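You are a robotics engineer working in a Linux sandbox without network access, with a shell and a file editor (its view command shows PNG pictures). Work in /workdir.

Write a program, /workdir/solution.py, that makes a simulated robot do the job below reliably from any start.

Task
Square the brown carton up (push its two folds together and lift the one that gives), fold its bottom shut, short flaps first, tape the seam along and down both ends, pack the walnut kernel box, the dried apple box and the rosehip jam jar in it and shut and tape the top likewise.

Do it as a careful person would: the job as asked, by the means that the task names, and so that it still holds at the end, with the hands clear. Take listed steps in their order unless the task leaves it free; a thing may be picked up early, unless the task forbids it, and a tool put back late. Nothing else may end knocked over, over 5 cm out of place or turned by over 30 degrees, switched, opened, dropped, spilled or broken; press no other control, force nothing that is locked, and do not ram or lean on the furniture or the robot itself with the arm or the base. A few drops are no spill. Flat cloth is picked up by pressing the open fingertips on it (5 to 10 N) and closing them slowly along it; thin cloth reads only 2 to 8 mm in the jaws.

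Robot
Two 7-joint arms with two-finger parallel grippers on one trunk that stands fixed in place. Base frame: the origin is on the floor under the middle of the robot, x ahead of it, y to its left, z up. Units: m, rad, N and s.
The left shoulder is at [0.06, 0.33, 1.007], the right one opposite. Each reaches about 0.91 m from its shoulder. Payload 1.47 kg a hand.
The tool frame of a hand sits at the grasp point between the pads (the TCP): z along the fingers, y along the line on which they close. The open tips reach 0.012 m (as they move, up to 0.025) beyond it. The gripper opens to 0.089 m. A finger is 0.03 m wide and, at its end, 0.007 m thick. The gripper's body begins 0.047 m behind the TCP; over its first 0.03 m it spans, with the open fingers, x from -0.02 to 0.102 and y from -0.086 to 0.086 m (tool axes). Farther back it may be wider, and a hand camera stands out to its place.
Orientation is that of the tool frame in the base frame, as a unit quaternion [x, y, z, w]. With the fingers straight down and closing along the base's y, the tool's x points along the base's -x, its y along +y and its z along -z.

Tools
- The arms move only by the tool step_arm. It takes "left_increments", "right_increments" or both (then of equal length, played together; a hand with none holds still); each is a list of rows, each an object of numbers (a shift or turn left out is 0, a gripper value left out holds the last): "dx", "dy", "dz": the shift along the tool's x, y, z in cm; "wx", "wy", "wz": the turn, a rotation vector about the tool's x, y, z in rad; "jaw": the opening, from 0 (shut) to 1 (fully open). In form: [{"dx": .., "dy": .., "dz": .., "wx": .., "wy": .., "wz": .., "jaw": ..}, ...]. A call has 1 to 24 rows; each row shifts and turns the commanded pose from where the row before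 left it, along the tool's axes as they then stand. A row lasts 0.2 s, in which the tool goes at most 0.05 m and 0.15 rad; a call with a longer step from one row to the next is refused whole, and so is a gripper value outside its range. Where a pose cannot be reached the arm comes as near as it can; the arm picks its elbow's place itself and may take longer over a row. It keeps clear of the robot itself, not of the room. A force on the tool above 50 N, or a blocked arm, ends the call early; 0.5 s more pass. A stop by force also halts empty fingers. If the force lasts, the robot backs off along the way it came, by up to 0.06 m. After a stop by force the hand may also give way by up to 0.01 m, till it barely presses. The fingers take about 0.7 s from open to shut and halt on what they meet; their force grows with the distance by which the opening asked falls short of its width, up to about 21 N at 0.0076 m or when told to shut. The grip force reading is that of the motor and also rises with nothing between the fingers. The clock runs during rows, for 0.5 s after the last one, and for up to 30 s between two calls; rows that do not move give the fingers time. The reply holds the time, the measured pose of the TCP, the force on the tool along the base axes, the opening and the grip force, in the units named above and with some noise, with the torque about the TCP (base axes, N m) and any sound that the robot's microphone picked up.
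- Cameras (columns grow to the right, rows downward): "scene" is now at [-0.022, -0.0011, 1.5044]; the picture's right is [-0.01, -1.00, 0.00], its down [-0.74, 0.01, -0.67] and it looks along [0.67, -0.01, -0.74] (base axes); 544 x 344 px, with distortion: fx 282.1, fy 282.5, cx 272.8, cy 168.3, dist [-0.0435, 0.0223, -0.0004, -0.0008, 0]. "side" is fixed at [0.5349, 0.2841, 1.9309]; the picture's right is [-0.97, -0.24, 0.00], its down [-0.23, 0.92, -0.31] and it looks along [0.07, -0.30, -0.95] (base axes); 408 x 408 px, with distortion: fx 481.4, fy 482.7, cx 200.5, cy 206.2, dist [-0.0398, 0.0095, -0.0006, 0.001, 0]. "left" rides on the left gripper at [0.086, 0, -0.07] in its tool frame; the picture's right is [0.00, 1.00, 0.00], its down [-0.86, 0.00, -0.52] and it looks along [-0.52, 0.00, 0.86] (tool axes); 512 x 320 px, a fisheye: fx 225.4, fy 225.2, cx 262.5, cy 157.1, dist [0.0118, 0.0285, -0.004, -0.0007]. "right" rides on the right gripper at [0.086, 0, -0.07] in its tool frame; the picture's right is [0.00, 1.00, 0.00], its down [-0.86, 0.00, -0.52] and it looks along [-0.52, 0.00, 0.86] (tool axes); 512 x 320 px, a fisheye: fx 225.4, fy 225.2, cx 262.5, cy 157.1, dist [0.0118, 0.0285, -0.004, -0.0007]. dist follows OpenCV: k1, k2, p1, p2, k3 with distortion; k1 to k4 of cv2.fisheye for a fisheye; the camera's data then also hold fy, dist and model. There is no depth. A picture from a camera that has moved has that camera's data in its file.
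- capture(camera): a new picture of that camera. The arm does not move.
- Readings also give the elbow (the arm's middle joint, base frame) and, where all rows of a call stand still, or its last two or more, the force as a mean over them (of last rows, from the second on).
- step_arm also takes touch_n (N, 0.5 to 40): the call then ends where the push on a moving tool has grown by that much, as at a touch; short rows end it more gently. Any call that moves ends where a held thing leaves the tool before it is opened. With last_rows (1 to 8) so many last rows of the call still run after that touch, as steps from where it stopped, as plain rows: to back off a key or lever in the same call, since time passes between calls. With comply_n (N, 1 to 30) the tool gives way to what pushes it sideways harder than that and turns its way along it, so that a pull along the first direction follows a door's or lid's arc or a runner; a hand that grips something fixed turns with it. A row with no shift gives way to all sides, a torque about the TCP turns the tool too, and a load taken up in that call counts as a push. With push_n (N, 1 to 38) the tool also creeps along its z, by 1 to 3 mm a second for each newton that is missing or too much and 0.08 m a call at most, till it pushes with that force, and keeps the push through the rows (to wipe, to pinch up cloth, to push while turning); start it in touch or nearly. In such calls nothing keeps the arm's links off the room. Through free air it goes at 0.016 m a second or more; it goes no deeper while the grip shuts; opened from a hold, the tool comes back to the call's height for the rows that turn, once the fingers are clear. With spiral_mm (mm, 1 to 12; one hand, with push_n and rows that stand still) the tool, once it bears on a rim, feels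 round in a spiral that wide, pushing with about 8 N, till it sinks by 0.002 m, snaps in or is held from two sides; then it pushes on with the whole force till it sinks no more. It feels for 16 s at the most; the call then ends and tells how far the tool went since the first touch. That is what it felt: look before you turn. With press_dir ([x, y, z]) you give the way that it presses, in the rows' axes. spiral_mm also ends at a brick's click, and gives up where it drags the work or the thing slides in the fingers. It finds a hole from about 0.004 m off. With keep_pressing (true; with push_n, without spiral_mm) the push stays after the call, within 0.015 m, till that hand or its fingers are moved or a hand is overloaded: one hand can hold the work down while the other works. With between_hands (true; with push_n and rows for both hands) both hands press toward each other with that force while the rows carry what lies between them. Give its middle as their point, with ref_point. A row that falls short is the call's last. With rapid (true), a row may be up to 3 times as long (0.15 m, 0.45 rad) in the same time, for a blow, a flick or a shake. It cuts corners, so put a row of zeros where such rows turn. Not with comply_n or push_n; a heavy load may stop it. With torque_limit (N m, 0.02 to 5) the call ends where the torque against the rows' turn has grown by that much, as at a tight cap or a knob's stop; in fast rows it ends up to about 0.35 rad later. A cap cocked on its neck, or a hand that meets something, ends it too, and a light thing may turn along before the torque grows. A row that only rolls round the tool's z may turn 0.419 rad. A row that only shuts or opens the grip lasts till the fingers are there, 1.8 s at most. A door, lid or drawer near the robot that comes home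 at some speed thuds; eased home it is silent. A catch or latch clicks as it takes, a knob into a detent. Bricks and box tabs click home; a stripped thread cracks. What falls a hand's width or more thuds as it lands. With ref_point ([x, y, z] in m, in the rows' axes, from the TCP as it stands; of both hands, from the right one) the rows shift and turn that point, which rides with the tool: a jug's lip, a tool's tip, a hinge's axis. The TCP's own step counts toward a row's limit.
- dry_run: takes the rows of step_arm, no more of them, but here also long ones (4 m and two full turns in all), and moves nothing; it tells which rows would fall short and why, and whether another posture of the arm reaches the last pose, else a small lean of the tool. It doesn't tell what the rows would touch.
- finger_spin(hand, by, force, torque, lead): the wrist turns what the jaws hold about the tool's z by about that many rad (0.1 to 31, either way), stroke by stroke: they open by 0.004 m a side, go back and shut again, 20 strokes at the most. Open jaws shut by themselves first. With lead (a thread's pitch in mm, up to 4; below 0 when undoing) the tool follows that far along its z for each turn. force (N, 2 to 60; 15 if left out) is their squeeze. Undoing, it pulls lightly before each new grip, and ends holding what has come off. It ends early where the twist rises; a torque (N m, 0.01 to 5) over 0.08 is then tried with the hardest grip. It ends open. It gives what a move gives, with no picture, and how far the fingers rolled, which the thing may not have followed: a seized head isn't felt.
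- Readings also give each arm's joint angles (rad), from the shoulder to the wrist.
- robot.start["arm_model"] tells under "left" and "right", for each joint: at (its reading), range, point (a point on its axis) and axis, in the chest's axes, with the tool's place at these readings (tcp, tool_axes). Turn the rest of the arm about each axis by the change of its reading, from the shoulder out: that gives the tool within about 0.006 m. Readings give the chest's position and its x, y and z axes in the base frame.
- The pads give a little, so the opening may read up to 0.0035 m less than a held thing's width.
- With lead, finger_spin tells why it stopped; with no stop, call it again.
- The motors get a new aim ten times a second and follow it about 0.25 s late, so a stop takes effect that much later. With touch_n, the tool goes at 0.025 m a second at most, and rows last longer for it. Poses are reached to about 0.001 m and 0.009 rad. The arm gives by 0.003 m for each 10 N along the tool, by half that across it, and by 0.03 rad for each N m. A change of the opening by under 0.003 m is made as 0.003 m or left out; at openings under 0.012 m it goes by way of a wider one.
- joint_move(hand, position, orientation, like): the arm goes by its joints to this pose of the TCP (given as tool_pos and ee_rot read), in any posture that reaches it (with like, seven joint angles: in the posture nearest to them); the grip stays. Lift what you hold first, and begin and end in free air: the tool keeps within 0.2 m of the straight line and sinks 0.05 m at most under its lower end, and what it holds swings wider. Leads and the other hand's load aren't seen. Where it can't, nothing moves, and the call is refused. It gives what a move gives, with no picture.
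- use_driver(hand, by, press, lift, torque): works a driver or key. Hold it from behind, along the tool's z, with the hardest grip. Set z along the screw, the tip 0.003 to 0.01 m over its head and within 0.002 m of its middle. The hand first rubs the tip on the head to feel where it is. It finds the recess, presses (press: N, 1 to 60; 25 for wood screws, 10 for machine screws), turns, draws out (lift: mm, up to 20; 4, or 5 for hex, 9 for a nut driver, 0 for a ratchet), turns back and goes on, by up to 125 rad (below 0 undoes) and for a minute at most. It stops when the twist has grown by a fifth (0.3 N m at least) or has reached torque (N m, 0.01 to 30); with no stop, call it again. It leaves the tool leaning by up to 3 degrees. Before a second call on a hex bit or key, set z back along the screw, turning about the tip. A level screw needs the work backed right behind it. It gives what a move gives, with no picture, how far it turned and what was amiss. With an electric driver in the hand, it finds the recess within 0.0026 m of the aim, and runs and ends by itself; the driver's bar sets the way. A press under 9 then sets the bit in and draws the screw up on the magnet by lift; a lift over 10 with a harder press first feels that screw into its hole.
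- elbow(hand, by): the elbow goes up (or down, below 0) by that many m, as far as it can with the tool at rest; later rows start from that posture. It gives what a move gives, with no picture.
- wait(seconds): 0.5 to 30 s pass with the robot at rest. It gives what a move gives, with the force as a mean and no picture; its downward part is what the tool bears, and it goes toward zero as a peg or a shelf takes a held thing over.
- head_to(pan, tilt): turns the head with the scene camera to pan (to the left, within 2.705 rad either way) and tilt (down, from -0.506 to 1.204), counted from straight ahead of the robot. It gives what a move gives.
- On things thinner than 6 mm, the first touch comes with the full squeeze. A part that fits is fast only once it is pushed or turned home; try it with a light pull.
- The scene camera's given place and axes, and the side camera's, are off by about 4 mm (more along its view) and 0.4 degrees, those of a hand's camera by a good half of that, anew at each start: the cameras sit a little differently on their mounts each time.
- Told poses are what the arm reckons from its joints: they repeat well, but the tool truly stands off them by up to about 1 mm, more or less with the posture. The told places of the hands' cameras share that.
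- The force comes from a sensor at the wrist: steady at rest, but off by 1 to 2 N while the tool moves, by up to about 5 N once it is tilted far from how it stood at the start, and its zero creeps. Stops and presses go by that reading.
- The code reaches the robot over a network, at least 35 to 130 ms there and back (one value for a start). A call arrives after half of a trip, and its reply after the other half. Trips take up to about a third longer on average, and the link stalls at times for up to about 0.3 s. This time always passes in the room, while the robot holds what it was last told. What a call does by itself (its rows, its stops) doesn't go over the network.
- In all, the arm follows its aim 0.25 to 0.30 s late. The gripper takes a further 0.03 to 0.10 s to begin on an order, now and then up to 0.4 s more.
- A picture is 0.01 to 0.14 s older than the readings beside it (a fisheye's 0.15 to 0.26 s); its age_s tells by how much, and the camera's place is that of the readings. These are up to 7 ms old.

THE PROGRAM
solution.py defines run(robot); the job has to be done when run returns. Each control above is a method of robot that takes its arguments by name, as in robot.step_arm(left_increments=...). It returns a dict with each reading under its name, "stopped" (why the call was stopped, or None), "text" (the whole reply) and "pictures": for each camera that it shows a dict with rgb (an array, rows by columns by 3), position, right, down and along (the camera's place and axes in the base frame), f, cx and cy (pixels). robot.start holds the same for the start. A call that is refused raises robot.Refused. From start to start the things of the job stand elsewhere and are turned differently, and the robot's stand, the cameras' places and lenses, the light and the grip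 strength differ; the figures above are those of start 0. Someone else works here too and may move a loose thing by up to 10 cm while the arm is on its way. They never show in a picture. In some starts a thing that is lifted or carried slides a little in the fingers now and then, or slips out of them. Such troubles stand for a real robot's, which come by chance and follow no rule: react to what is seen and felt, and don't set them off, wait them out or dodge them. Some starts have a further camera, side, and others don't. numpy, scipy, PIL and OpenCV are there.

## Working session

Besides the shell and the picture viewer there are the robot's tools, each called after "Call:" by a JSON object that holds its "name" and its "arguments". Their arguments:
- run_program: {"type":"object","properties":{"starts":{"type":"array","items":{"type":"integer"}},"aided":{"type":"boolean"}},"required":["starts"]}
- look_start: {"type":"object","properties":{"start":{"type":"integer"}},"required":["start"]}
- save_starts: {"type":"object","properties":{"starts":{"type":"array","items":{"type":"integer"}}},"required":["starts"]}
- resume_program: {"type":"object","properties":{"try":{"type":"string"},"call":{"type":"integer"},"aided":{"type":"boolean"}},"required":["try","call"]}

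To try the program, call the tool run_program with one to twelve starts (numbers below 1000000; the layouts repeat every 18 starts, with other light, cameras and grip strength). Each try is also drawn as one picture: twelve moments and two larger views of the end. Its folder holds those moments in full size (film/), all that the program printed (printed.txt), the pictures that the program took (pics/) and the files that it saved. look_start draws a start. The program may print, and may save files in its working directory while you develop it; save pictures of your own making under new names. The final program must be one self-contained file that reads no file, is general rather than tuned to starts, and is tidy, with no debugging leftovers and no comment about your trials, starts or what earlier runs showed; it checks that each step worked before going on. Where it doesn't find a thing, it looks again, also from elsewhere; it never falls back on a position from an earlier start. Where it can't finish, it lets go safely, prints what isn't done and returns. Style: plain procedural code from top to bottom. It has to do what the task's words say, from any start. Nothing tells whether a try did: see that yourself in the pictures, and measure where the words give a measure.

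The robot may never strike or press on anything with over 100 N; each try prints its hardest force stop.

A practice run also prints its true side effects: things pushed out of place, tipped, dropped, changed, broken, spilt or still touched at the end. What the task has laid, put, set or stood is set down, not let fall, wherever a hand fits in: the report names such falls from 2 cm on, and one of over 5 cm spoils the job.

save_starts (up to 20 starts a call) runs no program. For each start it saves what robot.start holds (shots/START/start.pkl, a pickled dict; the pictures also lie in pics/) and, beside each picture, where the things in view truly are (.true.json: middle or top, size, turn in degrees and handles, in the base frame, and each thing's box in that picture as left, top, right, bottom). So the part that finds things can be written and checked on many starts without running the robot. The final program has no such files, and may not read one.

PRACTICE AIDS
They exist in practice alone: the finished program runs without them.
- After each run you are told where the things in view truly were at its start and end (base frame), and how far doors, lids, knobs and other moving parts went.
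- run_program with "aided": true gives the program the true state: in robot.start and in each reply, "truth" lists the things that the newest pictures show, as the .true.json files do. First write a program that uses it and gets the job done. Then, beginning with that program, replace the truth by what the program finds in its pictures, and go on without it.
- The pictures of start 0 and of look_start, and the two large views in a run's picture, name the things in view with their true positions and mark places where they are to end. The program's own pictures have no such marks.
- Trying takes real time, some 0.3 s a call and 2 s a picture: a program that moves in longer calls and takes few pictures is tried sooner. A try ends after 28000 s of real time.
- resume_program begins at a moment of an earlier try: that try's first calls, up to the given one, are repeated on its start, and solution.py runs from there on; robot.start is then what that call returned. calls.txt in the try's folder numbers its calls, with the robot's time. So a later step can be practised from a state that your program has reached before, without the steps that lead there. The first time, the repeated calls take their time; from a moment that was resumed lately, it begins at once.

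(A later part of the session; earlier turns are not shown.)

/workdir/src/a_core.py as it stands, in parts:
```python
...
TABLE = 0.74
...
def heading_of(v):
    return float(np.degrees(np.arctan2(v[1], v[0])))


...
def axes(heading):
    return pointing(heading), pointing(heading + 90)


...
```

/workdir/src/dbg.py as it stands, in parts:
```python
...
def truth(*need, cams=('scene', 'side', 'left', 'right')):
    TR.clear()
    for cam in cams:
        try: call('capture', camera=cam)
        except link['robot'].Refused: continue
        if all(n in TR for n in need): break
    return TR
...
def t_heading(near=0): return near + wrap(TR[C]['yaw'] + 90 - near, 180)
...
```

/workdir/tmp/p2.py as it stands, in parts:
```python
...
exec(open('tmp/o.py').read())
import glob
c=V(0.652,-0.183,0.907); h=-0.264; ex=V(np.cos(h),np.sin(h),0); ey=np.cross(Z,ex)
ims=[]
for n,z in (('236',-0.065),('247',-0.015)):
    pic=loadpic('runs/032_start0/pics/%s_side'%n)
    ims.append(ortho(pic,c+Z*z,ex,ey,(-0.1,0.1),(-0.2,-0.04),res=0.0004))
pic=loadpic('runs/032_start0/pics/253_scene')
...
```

```bash
cd /workdir && cat src/c_job.py && cat src/dbg.py && cat src/t.py
```

```text
# ---------------------------------------------------------------- squaring the carton

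def fold_arc(angle, heading):
    """The way from the lower crease of the right wall to its upper one."""
    return WALL_SPAN * (Z * sin(angle) - axes(heading)[1] * cos(angle))


def leaning(fold, heading, angle):
    """The pose in which the right fingertips hold the right wall at an angle to the table."""
    ex, ey = axes(heading)
    lean, over = np.interp(angle, [30, 100], [0, 22]), np.interp(angle, [80, 110], [0, 1])
    point = fold - LENGTH * ey - 0.008 * ex + (0.007 * over - 0.004) * Z + fold_arc(angle, heading) * (1 - 0.09 * over)
    return placed(point - 0.003 * (ey * sin(angle) + Z * cos(angle)),
                  tool(-Z * cos(lean) + ey * sin(lean) + 0.15 * ex, ex), vec(0, -0.006, 0.025))


def push_folds(fold, heading, room):
    """Pushes the two folds together and lifts the right one. Tells where the left fold ends up."""
    ex, ey = axes(heading)
    left_spot, right_spot = vec(-0.008, 0.006, 0.025), vec(-0.008, -0.006, 0.025)
    left = placed(fold - 0.015 * ex + 0.005 * ey, tool(-Z - 0.16 * ey + 0.27 * ex, ex), left_spot)
    right = placed(fold - 0.015 * ex - (LENGTH + WALL_SPAN + 0.012) * ey,
                   tool(-Z - 0.09 * ey + 0.18 * ex, ex), right_spot)
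    slide = -np.clip(0.14 - room, 0, 0.07) * ey
    leant = tool(-Z - 0.7 * ey + 0.2 * ex, ex)
    enter('left', [shifted(left, 0.2 * Z - 0.04 * ex), left, (left[0] + slide, leant)])
    enter('right', [shifted(right, 0.2 * Z - 0.04 * ex), right, leaning(fold, heading, 85), leaning(fold, heading, 135)])
    move([shifted(left, 0.1 * Z), shifted(left, 0.02 * Z)], [shifted(right, 0.1 * Z), shifted(right, 0.02 * Z)],
         left_jaw=0, right_jaw=0, rest=1)
    if not feel('left', -0.026 * Z) or tip_of('left')[2] > TABLE + 0.008:
        raise GiveUp('the left fingertips did not get down beside the fold')
    if feel('right', -0.0135 * Z) or not feel('right', 0.04 * ey, 4):
        raise GiveUp('the right fingertips did not find the fold')
    left, right = aim['left'], aim['right']

    def squeezed(angle, squeeze):
        along = slide * np.clip((angle - 22) / 30, 0, 1)
        lift = fold_arc(angle, heading) - fold_arc(2, heading)
        return shifted(left, along - squeeze / 2 * ey), shifted(right, along + lift + squeeze / 2 * ey)

    stages = [squeezed(*stage) for stage in ((3, 0.012), (5, 0.024), (8, 0.032), (14, 0.03), (22, 0.018),
                                             (32, 0.01), (42, 0.007), (52, 0.005))]
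    move([stage[0] for stage in stages], [stage[1] for stage in stages], step=0.006, rest=3)
    if not 2 < (force_on('left') - force_on('right')) @ ey / 2 < 14:
        raise GiveUp('the fold did not give')
    go('left', placed(aim['left'][0] + aim['left'][1] @ left_spot + 0.004 * Z, leant, left_spot))
    go('right', [squeezed(angle, 0.004)[1] for angle in (62, 72, 80, 85)], step=0.01, rest=1)
    go('right', [shifted(right, slide + fold_arc(angle, heading) - fold_arc(2, heading))
                 for angle in (70, 55, 40, 25)], step=0.015)
    position, rotation = pose_of('left')
    fold = fold + ey * ((position + rotation @ left_spot - fold) @ ey)
    move(shifted(aim['left'], 0.02 * ey + 0.1 * Z), shifted(aim['right'], -0.015 * ey))
    rise('left')
    return fold


def overbend_walls(fold, heading):
    """Pins the lowest flap and leans the walls far past square, so that they spring back to it."""
    ex, ey = axes(heading)
    pin = placed(fold - 0.125 * ey - (HEIGHT / 2 + FLAP - 0.015) * ex + 0.009 * Z,
                 tool(pointing(heading - 15, 28), Z), vec(-0.015, 0, 0.025))
    before = shifted(pin, -0.04 * ex)
    way = [shifted(before, 0.2 * Z + 0.06 * ey), shifted(before, 0.05 * Z), before]
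    enter('left', way + [pin])
    go('left', way, jaw=0.012)
    go('left', pin, step=0.02)
    if not feel('left', -0.02 * Z, 3):
        raise GiveUp('the lowest flap was not found')
    pinning = shifted(aim['left'], -0.009 * Z - 0.004 * ex)
    move(pinning, shifted(leaning(fold, heading, 23), -0.014 * ey), step=0.01, rest=3)
    zero = force_on('right')
    if not feel('right', 0.035 * ey, 3):
        raise GiveUp('the upper fold was not found')
    found = aim['right'][0] - leaning(fold, heading, 26)[0] + 0.003 * ey
    go('left', pinning, step=0.003)
    go('right', [shifted(leaning(fold, heading, angle), found * max(0, 1.3 - angle / 80))
                 for angle in range(30, 131, 10)], step=0.015, rest=3)
    for angle in range(133, 146, 3):
        go('right', leaning(fold, heading, angle), rest=3)
        if np.linalg.norm(force_on('right') - zero) > 10:
            break
    go('right', [leaning(fold, heading, angle) for angle in range(130, 59, -10)], step=0.02)
    shift('right', -0.03 * ey + 0.06 * Z)
    go('left', [shifted(pin, 0.004 * Z), before], step=0.02)
    go('left', [shifted(before, -0.03 * ex), shifted(before, -0.03 * ex + 0.25 * Z + 0.06 * ey)])
    park('right')


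def stand_carton(middle, heading, spot, spot_heading):
    """Takes the lying tube by its uppermost flap and stands it, bottom up, at the work spot."""
    ex, ey = axes(heading)
    reach, along = HEIGHT / 2 + FLAP - 0.012, LENGTH / 2 - 0.014
    corner = middle + WIDTH / 2 * Z - reach * ex + along * ey
    end = spot + WIDTH / 2 * axes(spot_heading)[0] + along * axes(spot_heading)[1]
    paths = []
    for slant in (-45, -60, -75, -90):
        pinch = corner, tool(pointing(heading + slant), -ex - ey)
        path = [shifted(backed(pinch, 0.07), 0.17 * Z), backed(pinch, 0.07), pinch]
        for part in np.linspace(0, 1, 7):
            position = corner + (end - corner) * part ** 2
            position[2] = TABLE + 0.025 + (reach + HEIGHT / 2 + FLAP) * sin(90 * part) + WIDTH * cos(90 * part)
            path.append((position, turn(Z, (spot_heading - heading) * part ** 2) @ turn(ey, 90 * part) @ pinch[1]))
        paths.append(path)
    path = paths[enter('left', *paths)]
    go('left', path[1], jaw=0.04)
    go('left', path[2], step=0.02)
    if not 0.002 < grip('left', 0) < 0.007:
        raise GiveUp('the flap was missed')
    go('left', path[3:], step=0.02, swing=0.09)
    shift('left', -0.012 * Z, rest=2)
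    feel('left', -0.025 * Z, 1.5)
    grip('left', 0.035)
    go('left', backed(aim['left'], 0.07))
    rise('left')


# ---------------------------------------------------------------- folding the flaps

def flap_point(hinge, inward, angle, radius):
    """A point on a flap's outer face and that face's normal. The angle counts inward from upright."""
    normal = Z * sin(angle) - inward * cos(angle)
    return hinge + radius * (inward * sin(angle) + Z * cos(angle)) + 0.0015 * normal, normal


def pushing(top, heading, side, angle):
    """The pose in which a hand holds its short flap at an angle; side is 1 for the left, -1 for the right."""
    ex, ey = axes(heading)
    rotation = tool(pointing(heading - 90, np.interp(angle, [30, 100], [3, 19])), Z) if side > 0 \
        else tool(-Z + 0.14 * ey + 0.12 * ex, ex)
    return tip_on(*flap_point(top + side * LENGTH / 2 * ey - 0.004 * Z, -side * ey, angle, 0.056), rotation)


def twisting(top, heading, angle, along=0.095):
    """The pose in which the left hand has the end of the near long flap between its fingers."""
    ex, ey = axes(heading)
    outward = ex * sin(angle) + Z * cos(angle)
    return top - WIDTH / 2 * ex + 0.056 * outward + along * ey, tool(-ey, outward)


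def drawing(top, heading, angle):
    """The pose in which the right fingertips hold the far long flap at an angle."""
    ex, ey = axes(heading)
    lean = np.interp(angle, [0, 80], [16, 0])
    point, normal = flap_point(top + WIDTH / 2 * ex - 0.025 * ey, -ex, angle, np.interp(angle, [40, 90], [0.058, 0.052]))
    return tip_on(point, normal, tool(-Z * cos(lean) + ex * sin(lean) + 0.1 * ey, ex))


def closing(top, heading, angle):
    """The pose in which the nearer of the parted left fingertips holds the near long flap at an angle."""
    ex, ey = axes(heading)
    point, _ = flap_point(top - WIDTH / 2 * ex + 0.065 * ey, ex, angle, 0.057)
    return placed(point + 0.0145 * ex, tool(pointing(heading - 90, 15 * sin(angle)), Z), vec(-0.015, 0, 0.0245))


def steadying(top, heading):
    """The pose in which the left fingertips hold the shut carton beside the seam."""
    ex, ey = axes(heading)
    return placed(top + 0.054 * ex + 0.02 * ey + 0.002 * Z, tool(pointing(heading - 130, 18), Z), vec(-0.015, 0, 0.025))


def reach_flaps(top, heading):
    """Brings both hands over the carton, in postures for all that follows until the tape is on."""
    ey = axes(heading)[1]
    enter('left', [shifted(pushing(top, heading, 1, -22), 0.12 * Z + 0.03 * ey), pushing(top, heading, 1, 103),
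                   twisting(top, heading, 0, 0.15), twisting(top, heading, 62), closing(top, heading, 90),
                   steadying(top, heading)])
    enter('right', [shifted(pushing(top, heading, -1, -22), 0.1 * Z - 0.03 * axes(heading)[0]),
                    pushing(top, heading, -1, 105), drawing(top, heading, -25), drawing(top, heading, 90)])


def fold_short_flaps(top, heading):
    """Pushes both short flaps in at once, a little past level."""
    def both(*angles):
        return [[pushing(top, heading, side, angle) for angle in angles] for side in (1, -1)]

    move(*[[shifted(path[0], 0.05 * Z)] + path for path in both(-22)], left_jaw=0, right_jaw=0)
    move(*both(-15, 0, 15, 30, 45, 60, 75, 90, 103), step=0.015, rest=2)
    move(*both(85, 65, 45), step=0.02)
    move(shifted(aim['left'], 0.03 * Z + 0.08 * axes(heading)[1]), shifted(aim['right'], 0.04 * Z))


def fold_long_flaps(top, heading, near_angle):
    """Folds both long flaps over the short ones and ends with the left fingertips holding the seam."""
    holding = top + 0.028 * axes(heading)[0] + 0.01 * Z, tool(-Z, axes(heading)[0])
    move(twisting(top, heading, near_angle, 0.15), shifted(holding, 0.065 * Z), left_jaw=0.04, right_jaw=FULL_JAW, rest=2)
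    go('right', holding, step=0.015)
    go('left', twisting(top, heading, near_angle), step=0.02)
    if not 0.002 < grip('left', 0) < 0.007:
        raise GiveUp('the long flap was missed')
    go('left', [twisting(top, heading, angle) for angle in np.linspace(near_angle, 62, 9)], step=0.02, swing=0.08)
    shift('right', 0.085 * Z)
    go('right', [shifted(drawing(top, heading, -25), 0.04 * Z), drawing(top, heading, -25)], jaw=0, step=0.025)
    go('right', [drawing(top, heading, angle) for angle in range(-15, 91, 15)], step=0.015)
    shift('right', -0.002 * Z)
    go('left', [twisting(top, heading, angle) for angle in (50, 36)], step=0.01)
    grip('left', 0.022)
    go('left', closing(top, heading, 25), step=0.02)
    zero = steady_force('left')
    go('left', [closing(top, heading, angle) for angle in (30, 45, 60, 75, 90, 96)], step=0.015, rest=3)
    if not press('left', -Z, 13, zero):
        raise GiveUp('the long flaps are not held down')
    shift('right', 0.08 * Z)
    go('right', shifted(aim['right'], 0.08 * Z - 0.1 * Y - 0.05 * X))


# ---------------------------------------------------------------- taping

def over_gun(hold):
    return [shifted(hold, 0.26 * Z - 0.05 * X), shifted(hold, 0.12 * Z), hold]


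def take_gun(handle, heading):
    hold = handle, tool(-Z, pointing(heading))
    enter('right', over_gun(hold))
    go('right', shifted(hold, 0.08 * Z), jaw=0.055)
    go('right', hold, step=0.02)
    if not 0.018 < grip('right', 0) < 0.026:
        raise GiveUp('the tape gun was missed')
    go('right', over_gun(hold)[1::-1], step=0.025)
    return hold


def rolling(top, heading, roller, along, height, facing, slope, force):
    """The pose that presses the roller on the carton's outline with a force.

    The outline faces 0 on the right wall, 90 on top and 180 on the left wall. The slope is that of the handle.
    """
    ex, ey = axes(heading)
    normal = Z * sin(facing) - ey * cos(facing)
    position, rotation = placed(top + along * ey + height * Z + ROLLER_RADIUS * normal,
                                tool(ex, -ey * cos(slope) - Z * sin(slope)), roller)
    lever = unit(rotation @ roller)
    lengthwise = lever * (lever @ normal)
    return position - force * (0.0007 * lengthwise + 0.0022 * (normal - lengthwise)), rotation


def tape_seam(top, heading, roller):
    """Rolls the tape up the right wall, along the seam and down the left wall, and cuts it."""
    ex, ey = axes(heading)
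    end, face, tail = LENGTH / 2 + 0.002, 0.002, -0.062
    top = top.copy()

    def poses(*places):
        return [rolling(top, heading, roller, *place) for place in places]

    def bear(place, step=0.006):
        normal = Z * sin(place[2]) - ey * cos(place[2])
        for _ in range(6):
            go('right', poses(place), step=step, rest=3)
            missing = place[4] - (force_on('right') - zero) @ normal
            note('bear', place, force_on('right') - zero, reading('right', 'width'))
            if abs(missing) < 0.15 * place[4]:
                return
            top[:] -= normal * np.clip(0.0012 * missing * (0.5 if place[2] == 90 else 1), -0.004, 0.004)
        raise GiveUp('the roller does not bear on the carton')

    entry, start = (-end - 0.08, 0.12, 0, 100, 0), (-end - 0.02, tail, 0, 122, 0)
    enter('right', poses(entry, start, (-end, face, 90, 100, 0), (0, face, 90, 90, 0), (end, face, 90, 55, 0),
                         (end, tail, 180, 35, 0), (end + 0.06, tail, 180, 70, 0)))
    go('right', poses((-end - 0.05, 0, 0, 122, 0), start), rest=3)
    zero = steady_force('right')
    for height in (tail, -0.04, -0.015):
        bear((-end, height, 0, 122, 4.5))
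    for facing in (0, 20, 45, 70, 90):
        go('right', poses((-end, face, facing, 122 - facing / 4, 4.5 + facing / 40)), step=0.005, rest=3)
        note('corner', facing, force_on('right') - zero, reading('right', 'width'))
    for along, slope in ((-0.08, 95), (-0.045, 90), (-0.005, 90)):
        bear((along, face, 90, slope, 9), 0.008)
    aside = steadying(top, heading)
    go('left', [shifted(closing(top, heading, 90), 0.012 * Z), shifted(aside, 0.015 * Z + 0.02 * ey),
                shifted(aside, 0.012 * Z)], step=0.02, jaw=0)
    hold_zero = steady_force('left')
    go('left', shifted(aside, -0.008 * Z), step=0.005, rest=3)
    if not press('left', -Z, 15, hold_zero):
        raise GiveUp('the carton is not held down')
    for along, slope in ((0.04, 80), (0.085, 60)):
        bear((along, face, 90, slope, 8), 0.008)
    for facing in (90, 110, 135, 160, 180):
        go('right', poses((end, face, facing, 55 - (facing - 90) * 0.22, 6.5 - (facing - 90) / 45)), step=0.005, rest=3)
        note('corner', facing, force_on('right') - zero, reading('right', 'width'))
    for height in (-0.012, -0.035, tail):
        bear((end, height, 180, 35, 4.5))
    go('right', poses((end + 0.008, tail, 180, 35, 0)), step=0.006)
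    for away, slope in ((0.008, 50), (0.012, 68), (0.03, 70), (0.06, 70), (0.09, 70)):
        go('right', poses((end + away, tail, 180, slope, 0)), step=0.01, rest=1)
        note('cut', away, slope, force_on('right') - zero)
        if 'snap' in link['reply']['text']:
            break
    else:
        raise GiveUp('the tape was not cut')
    go('left', [shifted(aside, 0.03 * Z), shifted(aside, 0.12 * Z + 0.15 * Y)])
    go('right', poses((end + 0.06, 0.03, 180, 75, 0), (end, 0.13, 180, 75, 0)))


def put_gun_back(hold):
    enter('right', over_gun(hold))
    go('right', [over_gun(hold)[1], shifted(hold, 0.012 * Z)], step=0.03, rest=2)
    feel('right', -0.02 * Z, 3.5)
    grip('right', 0.055)
    shift('right', 0.15 * Z)


# ================================================================ DEBUG
import pickle
np.set_printoptions(precision=4, suppress=True, linewidth=200)
TR = {}
def note(*a):
    def f(x):
        if isinstance(x, (np.ndarray, list, tuple)): return '[' + ' '.join(f(y) for y in x) + ']'
        if isinstance(x, (float, np.floating)): return ('%.4f' if abs(x) < 0.1 else '%.3f' if abs(x) < 1.3 else '%.1f') % x
        return str(x)
    print('#%d' % link.get('n', 0), *[f(x) for x in a])
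_call = call
def call(name, **k):
    import traceback
    r = _call(name, **k); link['n'] = link.get('n', 0) + 1
    who = '/'.join('%s:%d' % (f.name, f.lineno) for f in traceback.extract_stack()[:-1] if f.name not in ('call', 'move', 'go', 'shift', 'run', 'swing_to', 'feel', 'grip', 'rise', 'steady_force', 'press', 'enter', '<module>') and 'solution' in f.filename)[-60:]
    known = ('time_s', 'left_', 'right_', 'chest', 'head', 'picture', 'scene', 'side', 'left', 'right:', 'truth')
    odd = [l[:170] for l in r['text'].split('\n') if l and (not l.startswith(known) or 'hand' in l[:12]) and 'allow a turn' not in l and 'as was asked' not in l]
    if name == 'joint_move' and np.abs(np.array(r[k['hand'] + '_joint angles']) - k['like']).max() > 0.15: odd.append('POSTURE %s for %s' % (r[k['hand'] + '_joint angles'], np.round(k['like'], 2)))
    if name != 'capture':
        big = max(np.linalg.norm(r[h + '_wrist_force']) for h in HANDS)
        if odd or big > 22: note('!!', who, name, *odd, 'F', np.round(r['left_wrist_force']), np.round(r['right_wrist_force']))
        with open('trace.txt', 'a') as o:
            o.write('%d t%.0f %s | %s\n' % (link['n'], r['time_s'], who, ' | '.join('%s F%s w%.4f q%s' % (np.round(r[h + '_tool_pos'], 3).tolist(), r[h + '_wrist_force'], r[h + '_width'], np.round(r[h + '_joint angles'], 1).tolist()) for h in HANDS)))
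    for t in r.get('truth', []) if name == 'capture' else []: TR[t['name']] = t
    return r
def truth(*need, cams=('scene', 'side', 'left', 'right')):
    TR.clear()
    for cam in cams:
        try: call('capture', camera=cam)
        except link['robot'].Refused: continue
        if all(n in TR for n in need): break
    return TR
C = 'brown carton'
def state(tag=''):
    T = truth(C, C + ' back wall')
    th = [t['now'] for n, t in T.items() if n.endswith(('left wall', 'right wall'))] or [180 - T[C + ' back wall']['now']]
    note(tag, 'th', float(th[0]), T[C]['centre'], 'yaw', T[C]['yaw'], 'tilt', T[C]['tilt'], ' '.join('%s=%.0f' % (''.join(w[0] for w in n.split()[2:4]), t['now']) for n, t in sorted(T.items()) if 'flap' in n and abs(t['now']) > 1.5))
def t_heading(near=0): return near + wrap(TR[C]['yaw'] + 90 - near, 180)
def t_flat():
    T = truth(C); h = t_heading(); p = np.array(T[C]['centre']) + 0.1 * axes(h)[1]; p[2] = TABLE
    return p, h
def t_middle(near=0):
    state(); return (np.array(TR[C]['centre']) + TR[C + ' back wall']['centre']) / 2, t_heading(near)
def t_top():
    c, h = t_middle(45); return c + 0.048 * Z, h
def t_gun():
    g = truth('blue tape gun')['blue tape gun']; u, v = axes(g['yaw']); p = np.array(g['centre']) - 0.054 * u - 0.019 * v; p[2] = 0.772
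    return p, g['yaw']
def begin(robot):
    link.update(robot=robot, reply=robot.start)
    read_arms(robot.start if 'arm_model' in robot.start else pickle.load(open('/workdir/shots/0/start.pkl', 'rb')))
    aim.update({hand: pose_of(hand) for hand in HANDS})
def start_up():
    for hand in HANDS: park(hand)
    call('head_to', pan=-0.2, tilt=0.85)
SPOT = vec(0.605, -0.195, TABLE)
def run(robot):
    begin(robot)
    start_up()
    T = dict(truth('x'))
    pickle.dump(T, open('truth.pkl', 'wb'))
```

```bash
cd /workdir && cat src/fake.py && cat tmp/f1.py && cat tmp/v.py && cat tr.sh && cat kin.py
```

```text
import re, pickle, sys, json, traceback
src = open('/workdir/src/a_core.py').read()
job = open('/workdir/src/c_job.py').read()
job = re.sub(r'raise GiveUp\(.*\)', 'pass', job).replace('for _ in range(6):', 'for _ in ():')
exec(compile(src, 'core', 'exec')); exec(compile(job, 'job', 'exec'))
np.set_printoptions(precision=3, suppress=True, linewidth=200)
def note(*a):
    if a[0] == 'enter' and (a[3] < 0.3 or VERB): print('  enter', a[1], a[2], '%.2f' % a[3], np.round(a[4], 1))
VERB = False
def hand_sph(w, gun=False):
    t = tip_reach(w); s = []
    for g in (1, -1):
        for x in (0.008, -0.008):
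            for z in (t - 0.006, t - 0.022, t - 0.038): s.append((x, g * (w / 2 + 0.002), z, 0.007))
        s += [(0, g * (0.024 + 0.42 * w), -0.035, 0.015), (0, g * (0.037 + 0.4 * w), -0.06, 0.014), (0, g * 0.022, -0.075, 0.03), (0, g * 0.018, -0.115, 0.035)]
    s += [(0, 0, z, 0.043) for z in (-0.15, -0.19, -0.24, -0.29)] + [(-0.04, 0, -0.098, 0.02), (0.092, 0, -0.078, 0.02), (0.06, 0, -0.1, 0.012)]
    if gun: s += [(-x, 0, 0, 0.018) for x in (0, 0.03, 0.06, 0.085)] + [(0.092 + 0.028 * np.cos(a), -0.026 + 0.028 * np.sin(a), 0.003, 0.03) for a in np.arange(6) * 1.047] + [(x, 0.025, z, 0.014) for x in (0.15, 0.175) for z in (-0.014, 0.02)]
    return np.array(s)
def arm_sph(h, q, w, gun):
    (p, R), P, A = forward(h, q); s = hand_sph(w, gun); o = [np.c_[p + s[:, :3] @ R.T, s[:, 3]]]
    knee = P[5] + A[4] * ((P[3] - P[5]) @ A[4]) * 0.65
    for a, b, r in ((P[6], P[5], 0.05), (P[5], knee, 0.048), (knee, P[3], 0.055), (P[3], P[2] * 0.7 + P[1] * 0.3, 0.06), (P[2] * 0.7 + P[1] * 0.3, P[1], 0.062)):
        o.append([[*(a + (b - a) * k), r] for k in np.linspace(0, 1, 5)])
    return np.vstack(o), P[3]
def gap(a, b): return (np.linalg.norm(a[:, None, :3] - b[None, :, :3], axis=2) - a[:, None, 3] - b[None, :, 3]).min()
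def swivel(h, q):
    _, P, A = forward(h, q); S = P[1]; a = unit(P[5] - S); e = P[3] - S; e = e - a * (e @ a); up = unit(Z - a * a[2]); out = np.cross(up, a) * (1 if h == 'left' else -1)
    return np.degrees(np.arctan2(e @ out, e @ up))
def posture(h, pose, phi, seed):
    q, m = solve(h, pose, np.array(seed, float), 80)
    for _ in range(80):
        (p, R), P, A = forward(h, q); J = np.vstack([np.cross(A, p - P).T, A.T]); n = np.linalg.svd(J)[2][-1]
        d = (swivel(h, q + 0.01 * n) - swivel(h, q)) / 0.01; e = phi - swivel(h, q)
        if abs(e) < 1: break
        q, m = solve(h, pose, q + n * np.clip(e / d, -0.1, 0.1))
    return q
class Fake:
    class Refused(Exception): pass
    def __init__(s, n=0):
        s.start = pickle.load(open('/workdir/shots/%d/start.pkl' % n, 'rb')); read_arms(s.start)
        s.q = {h: np.array(s.start[h + '_joint angles']) for h in HANDS}; s.w = dict(left=FULL_JAW, right=FULL_JAW)
        s.cmd = {h: forward(h, s.q[h])[0] for h in HANDS}; s.gun = False; s.carton = np.zeros((0, 4)); s.phi = {}; s.log = []; s.things = np.zeros((0, 4))
        link.update(robot=s, reply=s.reply()); aim.update({h: pose_of(h) for h in HANDS})
    def reply(s):
        r = dict(stopped=None, text='snap')
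        for h in HANDS:
            p, R = forward(h, s.q[h])[0]
            r.update({h + '_tool_pos': p, h + '_ee_rot': Rotation.from_matrix(R).as_quat(), h + '_wrist_force': np.zeros(3), h + '_wrist_torque': np.zeros(3), h + '_width': s.w[h], h + '_joint angles': s.q[h].copy()})
        return r
    def rate(s, hs, miss, free=False):
        fr = [f for f in traceback.extract_stack() if f.filename == 'job']
        who = '%s:%d' % (fr[0].name[:12], fr[-1].lineno) if fr else '-'
        S = {h: arm_sph(h, s.q[h], s.w[h], s.gun and h == 'right') for h in HANDS}; g = gap(S['left'][0], S['right'][0])
        for h in hs:
            lo, hi = arms[h]['limits'].T; m = np.minimum(s.q[h] - lo, hi - s.q[h]); a = S[h][0][-25:]
            over = a[a[:, 0] + a[:, 3] > 0.51]; body = a[:-10]
            s.log.append(dict(who=who, h=h, q=s.q[h].copy(), lim=m.min(), j=m.argmin() + 1, miss=miss[h], gap=g, el=S[h][1], low=(over[:, 2] - over[:, 3]).min() - TABLE if len(over) else 1,
                              trunk=(np.hypot(np.maximum(0, a[:, 0] - 0.0), np.maximum(0, np.abs(a[:, 1]) - 0.1)) - a[:, 3])[:-5].min(), things=gap(S[h][0], s.things) if len(s.things) else 1, swing=min(gap(S[h][0], s.carton) if len(s.carton) else 1, (S[h][0][:, 2] - S[h][0][:, 3]).min() - TABLE - 0.03, 0.88 - (S[h][0][:, 0] + S[h][0][:, 3]).max()) if free else 1))
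    def step_arm(s, left_increments=None, right_increments=None, **k):
        rows = {h: r for h, r in zip(HANDS, (left_increments, right_increments)) if r}
        for i in range(len(next(iter(rows.values())))):
            miss = {}
            for h in rows:
                r = rows[h][i]; p, R = old = s.cmd[h]
                s.cmd[h] = p + R @ vec(r['dx'], r['dy'], r['dz']) / 100, R @ Rotation.from_rotvec([r['wx'], r['wy'], r['wz']]).as_matrix()
                if 'jaw' in r: s.w[h] = r['jaw'] * FULL_JAW
                for part in (0.5, 1): s.q[h], miss[h] = solve(h, between(old, s.cmd[h], part), s.q[h])
                if s.phi.get(h) is not None: s.q[h] = posture(h, s.cmd[h], s.phi[h], s.q[h])
            s.rate(rows, miss)
        return s.reply()
    def joint_move(s, hand, position, orientation, like):
        s.cmd[hand] = np.array(position), Rotation.from_quat(orientation).as_matrix()
        q0 = s.q[hand]
        for part in np.linspace(0, 1, 5)[1:]: s.q[hand] = q0 + (np.array(like) - q0) * part; s.rate([hand], {hand: 0}, True)
        return s.reply()
    def elbow(s, hand, by):
        z0 = forward(hand, s.q[hand])[1][3][2]
        for _ in range(60):
            (p, R), P, A = forward(hand, s.q[hand]); J = np.vstack([np.cross(A, p - P).T, A.T]); n = np.linalg.svd(J)[2][-1]
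            rise = np.cross(A[:3], P[3] - P[:3])[:, 2] @ n[:3]
            if abs(rise) < 0.01 or (P[3][2] - z0 - by) * by > 0: break
            s.q[hand], _ = solve(hand, s.cmd[hand], s.q[hand] + n * 0.05 * np.sign(rise * by))
        s.rate([hand], {hand: 0}); return s.reply()
    def head_to(s, **k): return s.reply()
    def show(s, only=None, bad=False, tag=''):
        groups = []
        for e in s.log:
            g = [x for x in groups[-2:] if (x[0]['who'], x[0]['h']) == (e['who'], e['h'])]
            g[0].append(e) if g else groups.append([e])
        for g in groups:
            w = {k: min(e[k] for e in g) for k in ('lim', 'gap', 'low', 'trunk', 'things', 'swing')}; miss = max(e['miss'] for e in g); q4 = min(e['q'][3] for e in g); e = g[-1]
            flags = ''.join(' %s=%.3f' % (k, w[k]) + ('(j%d)' % min(g, key=lambda e: e['lim'])['j'] if k == 'lim' else '') for k, t in dict(lim=0.2, gap=0.015, low=0.03, trunk=0.13, things=0.01, swing=0.03).items() if w[k] < t) + (' MISS=%.3f' % miss if miss > 1e-3 else '') + (' q4=%.2f' % q4 if q4 < 0.7 else '')
            if (only and e['h'] != only) or (bad and not flags) or (not flags and len(g) < 6): continue
            print(tag, e['who'], e['h'][0], ' '.join('%.1f' % x for x in e['q']), 'el', ' '.join('%.2f' % x for x in e['el']), 'phi %.0f' % swivel(e['h'], e['q']), flags)
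def feel(hand, by, force=2.0):
    shift(hand, by * 0.5, step=0.02); return True
def press(*a, **k): return True
def start_up():
    for hand in HANDS: park(hand)
def layout(n):
    T = {}
    for cam in ('scene', 'side', 'left', 'right'):
        try: T.update({t['name']: t for t in json.load(open('/workdir/shots/%d/pics/000_%s.true.json' % (n, cam)))['things']})
        except FileNotFoundError: pass
    h = T['brown carton']['yaw'] + 90; fold = np.array(T['brown carton']['centre']) + 0.1 * axes(h)[1]; fold[2] = TABLE
    g = T.get('blue tape gun') or dict(centre=[0.72, -0.55, 0.77], yaw=0); u, v = axes(g['yaw']); p = np.array(g['centre']) - 0.054 * u - 0.019 * v; p[2] = 0.772
    goods = {k: (np.array(T[k]['centre']), T[k]['yaw']) for k in GOODS}
    sph = np.array([[*(c + pointing(y) * d), 0.033] for k, (c, y) in goods.items() for d in ((-0.02, 0.02) if 'box' in k else (0,))])
    return fold, h, (p, g['yaw']), goods, sph
SPOT = vec(0.605, -0.195, TABLE)

def block(c, h, hx, hy, z0, z1):
    ex, ey = axes(h); return np.array([[*(vec(c[0], c[1], z) + ex * a + ey * b), 0.02] for a in np.linspace(-hx + 0.02, hx - 0.02, 5) for b in np.linspace(-hy + 0.02, hy - 0.02, 6) for z in (z0 + 0.02, z1 - 0.02)])
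exec(open('src/fake.py').read())
for n in range(18):
    R=Fake(n); start_up()
    fold,h,gun,goods,R.things=layout(n); ex,ey=axes(h)
    room=min([(s[:3]-fold)@ey-0.033 for s in R.things if abs((s[:3]-fold)@ex)<0.15]+[1]); print(n,'h %.0f room %.3f'%(h,room))
    try:
        fold=push_folds(fold,h,room); R.carton=block(fold-0.16*axes(h)[1],h,0.12,0.16,0.74,0.81); overbend_walls(fold,h); 
        R.carton=block(fold-0.1*axes(h)[1],h,0.12,0.11,0.74,0.885); stand_carton(fold-0.1*axes(h)[1]+0.072*Z,h,SPOT,50)
        top=SPOT+BOTTOM_UP*Z; R.carton=block(SPOT,50,0.075,0.1,0.74,0.98)
        if n==0:
            reach_flaps(top,50); fold_short_flaps(top,50); fold_long_flaps(top,50,0); R.carton=block(SPOT,50,0.075,0.1,0.74,0.91)
            hold=take_gun(*gun); R.gun=True
            tape_seam(top,50,ROLLER); put_gun_back(hold)
        else: take_gun(*gun)
    except GiveUp as e: print(e)
    R.show('left',True); R.show('right',True)
import sys,glob,cv2,numpy as np
# usage: v.py run  spec...   spec = cam[:index[:x0,y0,x1,y1]] ; height H
run=sorted(glob.glob('runs/%s_*'%sys.argv[1]))[0]; H=int(sys.argv[2]); cols=int(sys.argv[3]); ims=[]
for s in sys.argv[4:]:
    s=s.split(':'); fs=sorted(glob.glob(run+'/pics/*_%s.png'%s[0])) if s[0]!='film' else sorted(glob.glob(run+'/film/*.png'))
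    idx=[-1] if len(s)<2 or s[1]=='' else (range(len(fs)) if s[1]=='all' else [int(i) for i in s[1].split(',')])
    for i in idx:
        f=fs[i]; im=cv2.imread(f)
        if len(s)>2: x0,y0,x1,y1=map(int,s[2].split(',')); im=im[y0:y1,x0:x1]
        k=H/im.shape[0]; im=cv2.resize(im,(int(im.shape[1]*k),H),interpolation=cv2.INTER_CUBIC if k>1 else cv2.INTER_AREA)
        cv2.putText(im,f.split('/')[-1][:-4],(3,14),0,0.45,(0,255,255),1); ims.append(im)
rows=[np.hstack(ims[i:i+cols]) for i in range(0,len(ims),cols)]; W=max(r.shape[1] for r in rows)
cv2.imwrite('tmp/a.png',np.vstack([np.pad(r,((0,0),(0,W-r.shape[1]),(0,0))) for r in rows]))
# usage: tr.sh RUN from to [q]
f=$(ls -d /workdir/runs/$1_*)/trace.txt
if [ -n "$4" ]; then awk -v a=$2 -v b=$3 '$1>=a&&$1<=b' $f; else awk -v a=$2 -v b=$3 '$1>=a&&$1<=b' $f | sed 's/ q\[[^]]*\]//g'; fi | sed 's/, / /g; s/\b0\./\./g'
import numpy as np, pickle, cv2
from scipy.spatial.transform import Rotation as Rot
from scipy.optimize import least_squares
np.set_printoptions(precision=4,suppress=True,linewidth=160)
def project(pic,P):
    P=np.atleast_2d(P)-pic['position']
    x,y,z=P@pic['right'],P@pic['down'],P@pic['along']
    k=pic['dist']
    if pic['model']=='fisheye':
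        r=np.hypot(x,y)+1e-12; t=np.arctan2(r,z); t2=t*t
        s=t*(1+t2*(k[0]+t2*(k[1]+t2*(k[2]+t2*k[3]))))/r
        u,v=x*s,y*s
    else:
        a,b=x/z,y/z; r2=a*a+b*b; s=1+r2*(k[0]+r2*(k[1]+r2*k[4]))
        u=a*s+2*k[2]*a*b+k[3]*(r2+2*a*a); v=b*s+k[2]*(r2+2*b*b)+2*k[3]*a*b
    return np.column_stack([pic['cx']+pic['f']*u,pic['cy']+pic['fy']*v])
def rays(pic,uv):
    uv=np.atleast_2d(np.array(uv,float)); u=(uv[:,0]-pic['cx'])/pic['f']; v=(uv[:,1]-pic['cy'])/pic['fy']; k=pic['dist']
    if pic['model']=='fisheye':
        rd=np.hypot(u,v)+1e-12; t=rd.copy()
        for _ in range(12):
            t2=t*t; t=rd/(1+t2*(k[0]+t2*(k[1]+t2*(k[2]+t2*k[3]))))
        d=np.column_stack([u/rd*np.sin(t),v/rd*np.sin(t),np.cos(t)])
    else:
        K=np.eye(3); n=cv2.undistortPoints(np.column_stack([u,v])[:,None],K,np.array(k))[:,0]
        d=np.column_stack([n,np.ones(len(n))]); d/=np.linalg.norm(d,axis=1)[:,None]
    return d@np.array([pic['right'],pic['down'],pic['along']])
def onz(pic,uv,z):
    d=rays(pic,uv); return pic['position']+d*((z-pic['position'][2])/d[:,2])[:,None]
def tri(obs):
    A=np.zeros((3,3));b=np.zeros(3)
    for pic,uv in obs:
        d=rays(pic,uv)[0]; M=np.eye(3)-np.outer(d,d); A+=M; b+=M@pic['position']
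    p=np.linalg.solve(A,b); return p,[float(np.round(np.linalg.norm(project(pic,p)[0]-uv),1)) for pic,uv in obs]
def loadpic(path):
    import json
    path=path.replace('.png','')
    d=json.load(open(path+'.json'))
    d={k:(np.array(v) if isinstance(v,list) else v) for k,v in d.items()}
    d['rgb']=cv2.imread(path+'.png')[...,::-1].copy(); return d
def ortho(pic,o,ex,ey,xr,yr,res=0.0005,grid=0.02):
    xs=np.arange(xr[0],xr[1],res); ys=np.arange(yr[1],yr[0],-res)
    X,Y=np.meshgrid(xs,ys); P=np.array(o)+X[...,None]*np.array(ex)+Y[...,None]*np.array(ey)
    uv=project(pic,P.reshape(-1,3)).reshape(*X.shape,2).astype(np.float32)
    im=cv2.remap(pic['rgb'],uv[...,0],uv[...,1],cv2.INTER_CUBIC)[...,::-1].copy()
    if grid:
        for gx in np.arange(np.ceil(xr[0]/grid)*grid,xr[1],grid):
            c=int(round((gx-xr[0])/res)); cv2.putText(im,'%.0f'%(gx*1000),(c-10,12),0,0.35,(0,255,255),1)
            for gy in np.arange(np.ceil(yr[0]/grid)*grid,yr[1],grid):
                r=int(round((yr[1]-gy)/res)); cv2.circle(im,(c,r),1,(0,255,0),-1)
                cv2.putText(im,'%.0f'%(gy*1000),(0,r+3),0,0.35,(0,255,255),1)
    return im
```

```bash
cd /workdir && python3 -c "
import pickle,glob,json
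T=pickle.load(open(glob.glob('runs/041_start10*/truth.pkl')[0],'rb'))
for k,v in T.items(): print(k,{a:b for a,b in v.items() if a not in('name','box','picture_box')})
" | cut -c1-330; ls runs/041_start10* runs/041_start10*/pics
```

```text
walnut kernel box {'centre': [0.664, 0.128, 0.769], 'size': [0.085, 0.052, 0.04], 'yaw': -82.0, 'tilt': 0, 'foot_top_z': [0.749, 0.789]}
brown carton inside {'top': [0.627, -0.187, 0.813], 'size': [0.188, 0.128], 'yaw': -110.0}
dried apple box {'centre': [0.57, 0.114, 0.767], 'size': [0.095, 0.055, 0.036], 'yaw': -76.0, 'tilt': 0, 'foot_top_z': [0.749, 0.785]}
rosehip jam jar {'centre': [0.755, 0.141, 0.781], 'size': [0.052, 0.052, 0.064], 'yaw': -72.0, 'tilt': 0, 'foot_top_z': [0.749, 0.813]}
brown carton right bottom flap {'centre': [0.535, -0.334, 0.744], 'handles': [[0.517, -0.304, 0.743]], 'moves': 'turns', 'axis': [0.33, 0.94, -0.03], 'pivot': [0.568, -0.346, 0.744], 'now': -0.0, 'shut_open': [90.0, 0.0]}
blue tape gun {'centre': [0.726, -0.555, 0.769], 'size': [0.307, 0.125, 0.058], 'yaw': -13.0, 'tilt': 0, 'foot_top_z': [0.74, 0.798], 'handles': [[0.631, -0.551, 0.769]]}
brown carton back bottom flap {'centre': [0.541, -0.305, 0.751], 'handles': [[0.505, -0.326, 0.751]], 'moves': 'turns', 'axis': [-0.33, -0.94, 0.0], 'pivot': [0.575, -0.317, 0.751], 'now': 0.0, 'shut_open': [90.0, 0.0]}
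brown carton back wall {'centre': [0.62, -0.333, 0.751], 'moves': 'turns', 'axis': [-0.94, 0.33, 0.0], 'pivot': [0.587, -0.427, 0.749], 'now': 178.0, 'shut_open': [90.0, 0.0]}
brown carton back top flap {'centre': [0.699, -0.361, 0.751], 'handles': [[0.725, -0.37, 0.751]], 'moves': 'turns', 'axis': [0.33, 0.94, 0.0], 'pivot': [0.666, -0.349, 0.751], 'now': 0.0, 'shut_open': [90.0, 0.0]}
brown carton right wall {'centre': [0.61, -0.361, 0.744], 'moves': 'turns', 'axis': [-0.94, 0.33, 0.0], 'pivot': [0.634, -0.295, 0.743], 'now': 2.0, 'shut_open': [90.0, 0.0]}
brown carton right top flap {'centre': [0.685, -0.388, 0.744], 'handles': [[0.711, -0.397, 0.744]], 'moves': 'turns', 'axis': [-0.33, -0.94, 0.03], 'pivot': [0.652, -0.376, 0.744], 'now': -0.0, 'shut_open': [90.0, 0.0]}
runs/041_start10:
calls.txt
film
film.png
pics
printed.txt
solution.py
trace.txt
truth.pkl

runs/041_start10/pics:
000_left.json
000_left.png
000_right.json
000_right.png
000_scene.json
000_scene.png
000_side.json
000_side.png
012_scene.json
012_scene.png
013_side.json
013_side.png
014_left.json
014_left.png
015_right.json
015_right.png
```

```bash
cd /workdir && python3 - <<'E'
s=open('src/dbg.py').read()
s=s.replace("""    T = truth(C); h = t_heading(); p = np.array(T[C]['centre']) + 0.1 * axes(h)[1]; p[2] = TABLE
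    return p, h""","""    b = truth(C + ' back wall')[C + ' back wall']; h = heading_of(-np.array(b['axis'])); p = np.array(b['centre']) + 0.24 * axes(h)[1]; p[2] = TABLE
    return p, h""")
open('src/dbg.py','w').write(s)
s=open('src/fake.py').read()
s=s.replace("""    h = T['brown carton']['yaw'] + 90; fold = np.array(T['brown carton']['centre']) + 0.1 * axes(h)[1]; fold[2] = TABLE
""","""    b = T['brown carton back wall']; h = heading_of(-np.array(b['axis'])); fold = np.array(b['centre']) + 0.24 * axes(h)[1]; fold[2] = TABLE
""")
open('src/fake.py','w').write(s)
E
time python3 tmp/f1.py 2>&1 | cut -c1-170 | head -120
```

```text
0 h -0 room 0.129
  enter left 0 0.21 [-0.2  0.5  1.2  2.5  0.3 -1.2 -0.6]
 fold_long_fl:187 l 0.3 1.0 0.9 2.2 0.2 -1.5 -0.7 el 0.29 0.21 1.15 phi 42  lim=0.164(j6)
 tape_seam:260 r -0.9 0.8 1.1 1.2 1.0 0.8 1.6 el 0.24 -0.48 1.19 phi 42  swing=0.009
 tape_seam:281 r -2.1 0.6 2.7 2.8 2.8 0.7 -0.9 el 0.02 -0.44 1.28 phi 16  gap=0.014
 put_gun_back:298 r -0.9 0.6 0.8 1.2 -0.4 1.5 -0.2 el 0.21 -0.46 1.23 phi 25  swing=0.005
Traceback (most recent call last):
  File "/workdir/tmp/f1.py", line 4, in <module>
    fold,h,gun,goods,R.things=layout(n); ex,ey=axes(h)
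                              ~~~~~~^^^
  File "<string>", line 105, in layout
KeyError: 'brown carton back wall'
real	0m2.918s
user	0m3.046s
sys	0m0.053s
```

```bash
cd /workdir && python3 - <<'E'
s=open('src/fake.py').read()
s=s.replace("""    b = T['brown carton back wall']; h = heading_of(-np.array(b['axis'])); fold = np.array(b['centre']) + 0.24 * axes(h)[1]; fold[2] = TABLE
""","""    import glob
    for f in glob.glob('/workdir/runs/041_start%d/truth.pkl' % n): T.update(pickle.load(open(f, 'rb')))
    if 'brown carton' in T: h = T['brown carton']['yaw'] + 90; fold = np.array(T['brown carton']['centre']) + 0.1 * axes(h)[1]
    else: b = T['brown carton back wall']; h = heading_of(-np.array(b['axis'])); fold = np.array(b['centre']) + 0.24 * axes(h)[1]
    fold[2] = TABLE
""")
open('src/fake.py','w').write(s)
E
time python3 tmp/f1.py 2>&1 | cut -c1-170 | head -120
```

```text
0 h 0 room 0.129
  enter left 0 0.21 [-0.2  0.5  1.2  2.5  0.3 -1.2 -0.6]
 fold_long_fl:187 l 0.3 1.0 0.9 2.2 0.2 -1.5 -0.7 el 0.29 0.21 1.15 phi 42  lim=0.164(j6)
 tape_seam:260 r -0.9 0.8 1.1 1.2 1.0 0.8 1.6 el 0.24 -0.48 1.19 phi 42  swing=0.009
 tape_seam:281 r -2.1 0.6 2.7 2.8 2.8 0.7 -0.9 el 0.02 -0.44 1.28 phi 16  gap=0.014
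 put_gun_back:298 r -0.9 0.6 0.8 1.2 -0.4 1.5 -0.2 el 0.21 -0.46 1.23 phi 25  swing=0.005
1 h 23 room 0.102
  enter left 0 -1.00 [ 1.1  1.1  0.2  0.7 -1.3  1.3  1.7]
the left hand cannot reach its work
2 h -0 room 0.137
3 h 12 room 0.116
4 h 6 room 0.153
5 h -0 room 0.117
6 h 5 room 0.079
7 h 5 room 0.180
8 h 28 room 1.000
  enter left 0 -1.00 [ 1.2  1.1  0.2  0.6 -1.3  1.5  1.7]
the left hand cannot reach its work
 - l -1.3 0.2 0.8 1.7 -0.2 1.5 -0.4 el 0.13 0.42 1.28 phi 12  trunk=0.108
9 h -7 room 0.161
  enter left 1 0.24 [-0.7  1.1  1.3  2.3 -0.8 -0.5 -2.1]
10 h -19 room 0.159
  enter left 0 0.02 [-0.8  1.1  1.3  2.2 -0.9 -0.5 -2. ]
the left hand cannot reach its work
 push_folds:55 l 0.2 1.0 0.7 0.6 -0.0 1.4 0.2 el 0.32 0.25 1.14 phi 36  MISS=0.023 q4=0.37
11 h 9 room 0.124
 - l -1.3 0.2 0.8 1.7 -0.2 1.5 -0.4 el 0.13 0.42 1.28 phi 12  trunk=0.129
12 h -3 room 0.080
13 h 18 room 0.025
  enter left 0 -1.00 [ 1.   0.8  0.2  1.2 -1.4  1.2  1.8]
the left hand cannot reach its work
14 h 1 room 0.050
 push_folds:32 l -0.2 1.0 0.9 1.6 -1.2 0.8 1.2 el 0.33 0.34 1.13 phi 44  things=0.004
 push_folds:45 l 0.0 1.1 0.9 1.4 -1.2 0.9 1.3 el 0.34 0.29 1.11 phi 46  things=0.006
15 h 11 room 0.067
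16 h 6 room 1.000
17 h 6 room 0.077
real	0m23.213s
user	0m23.326s
sys	0m0.069s
```

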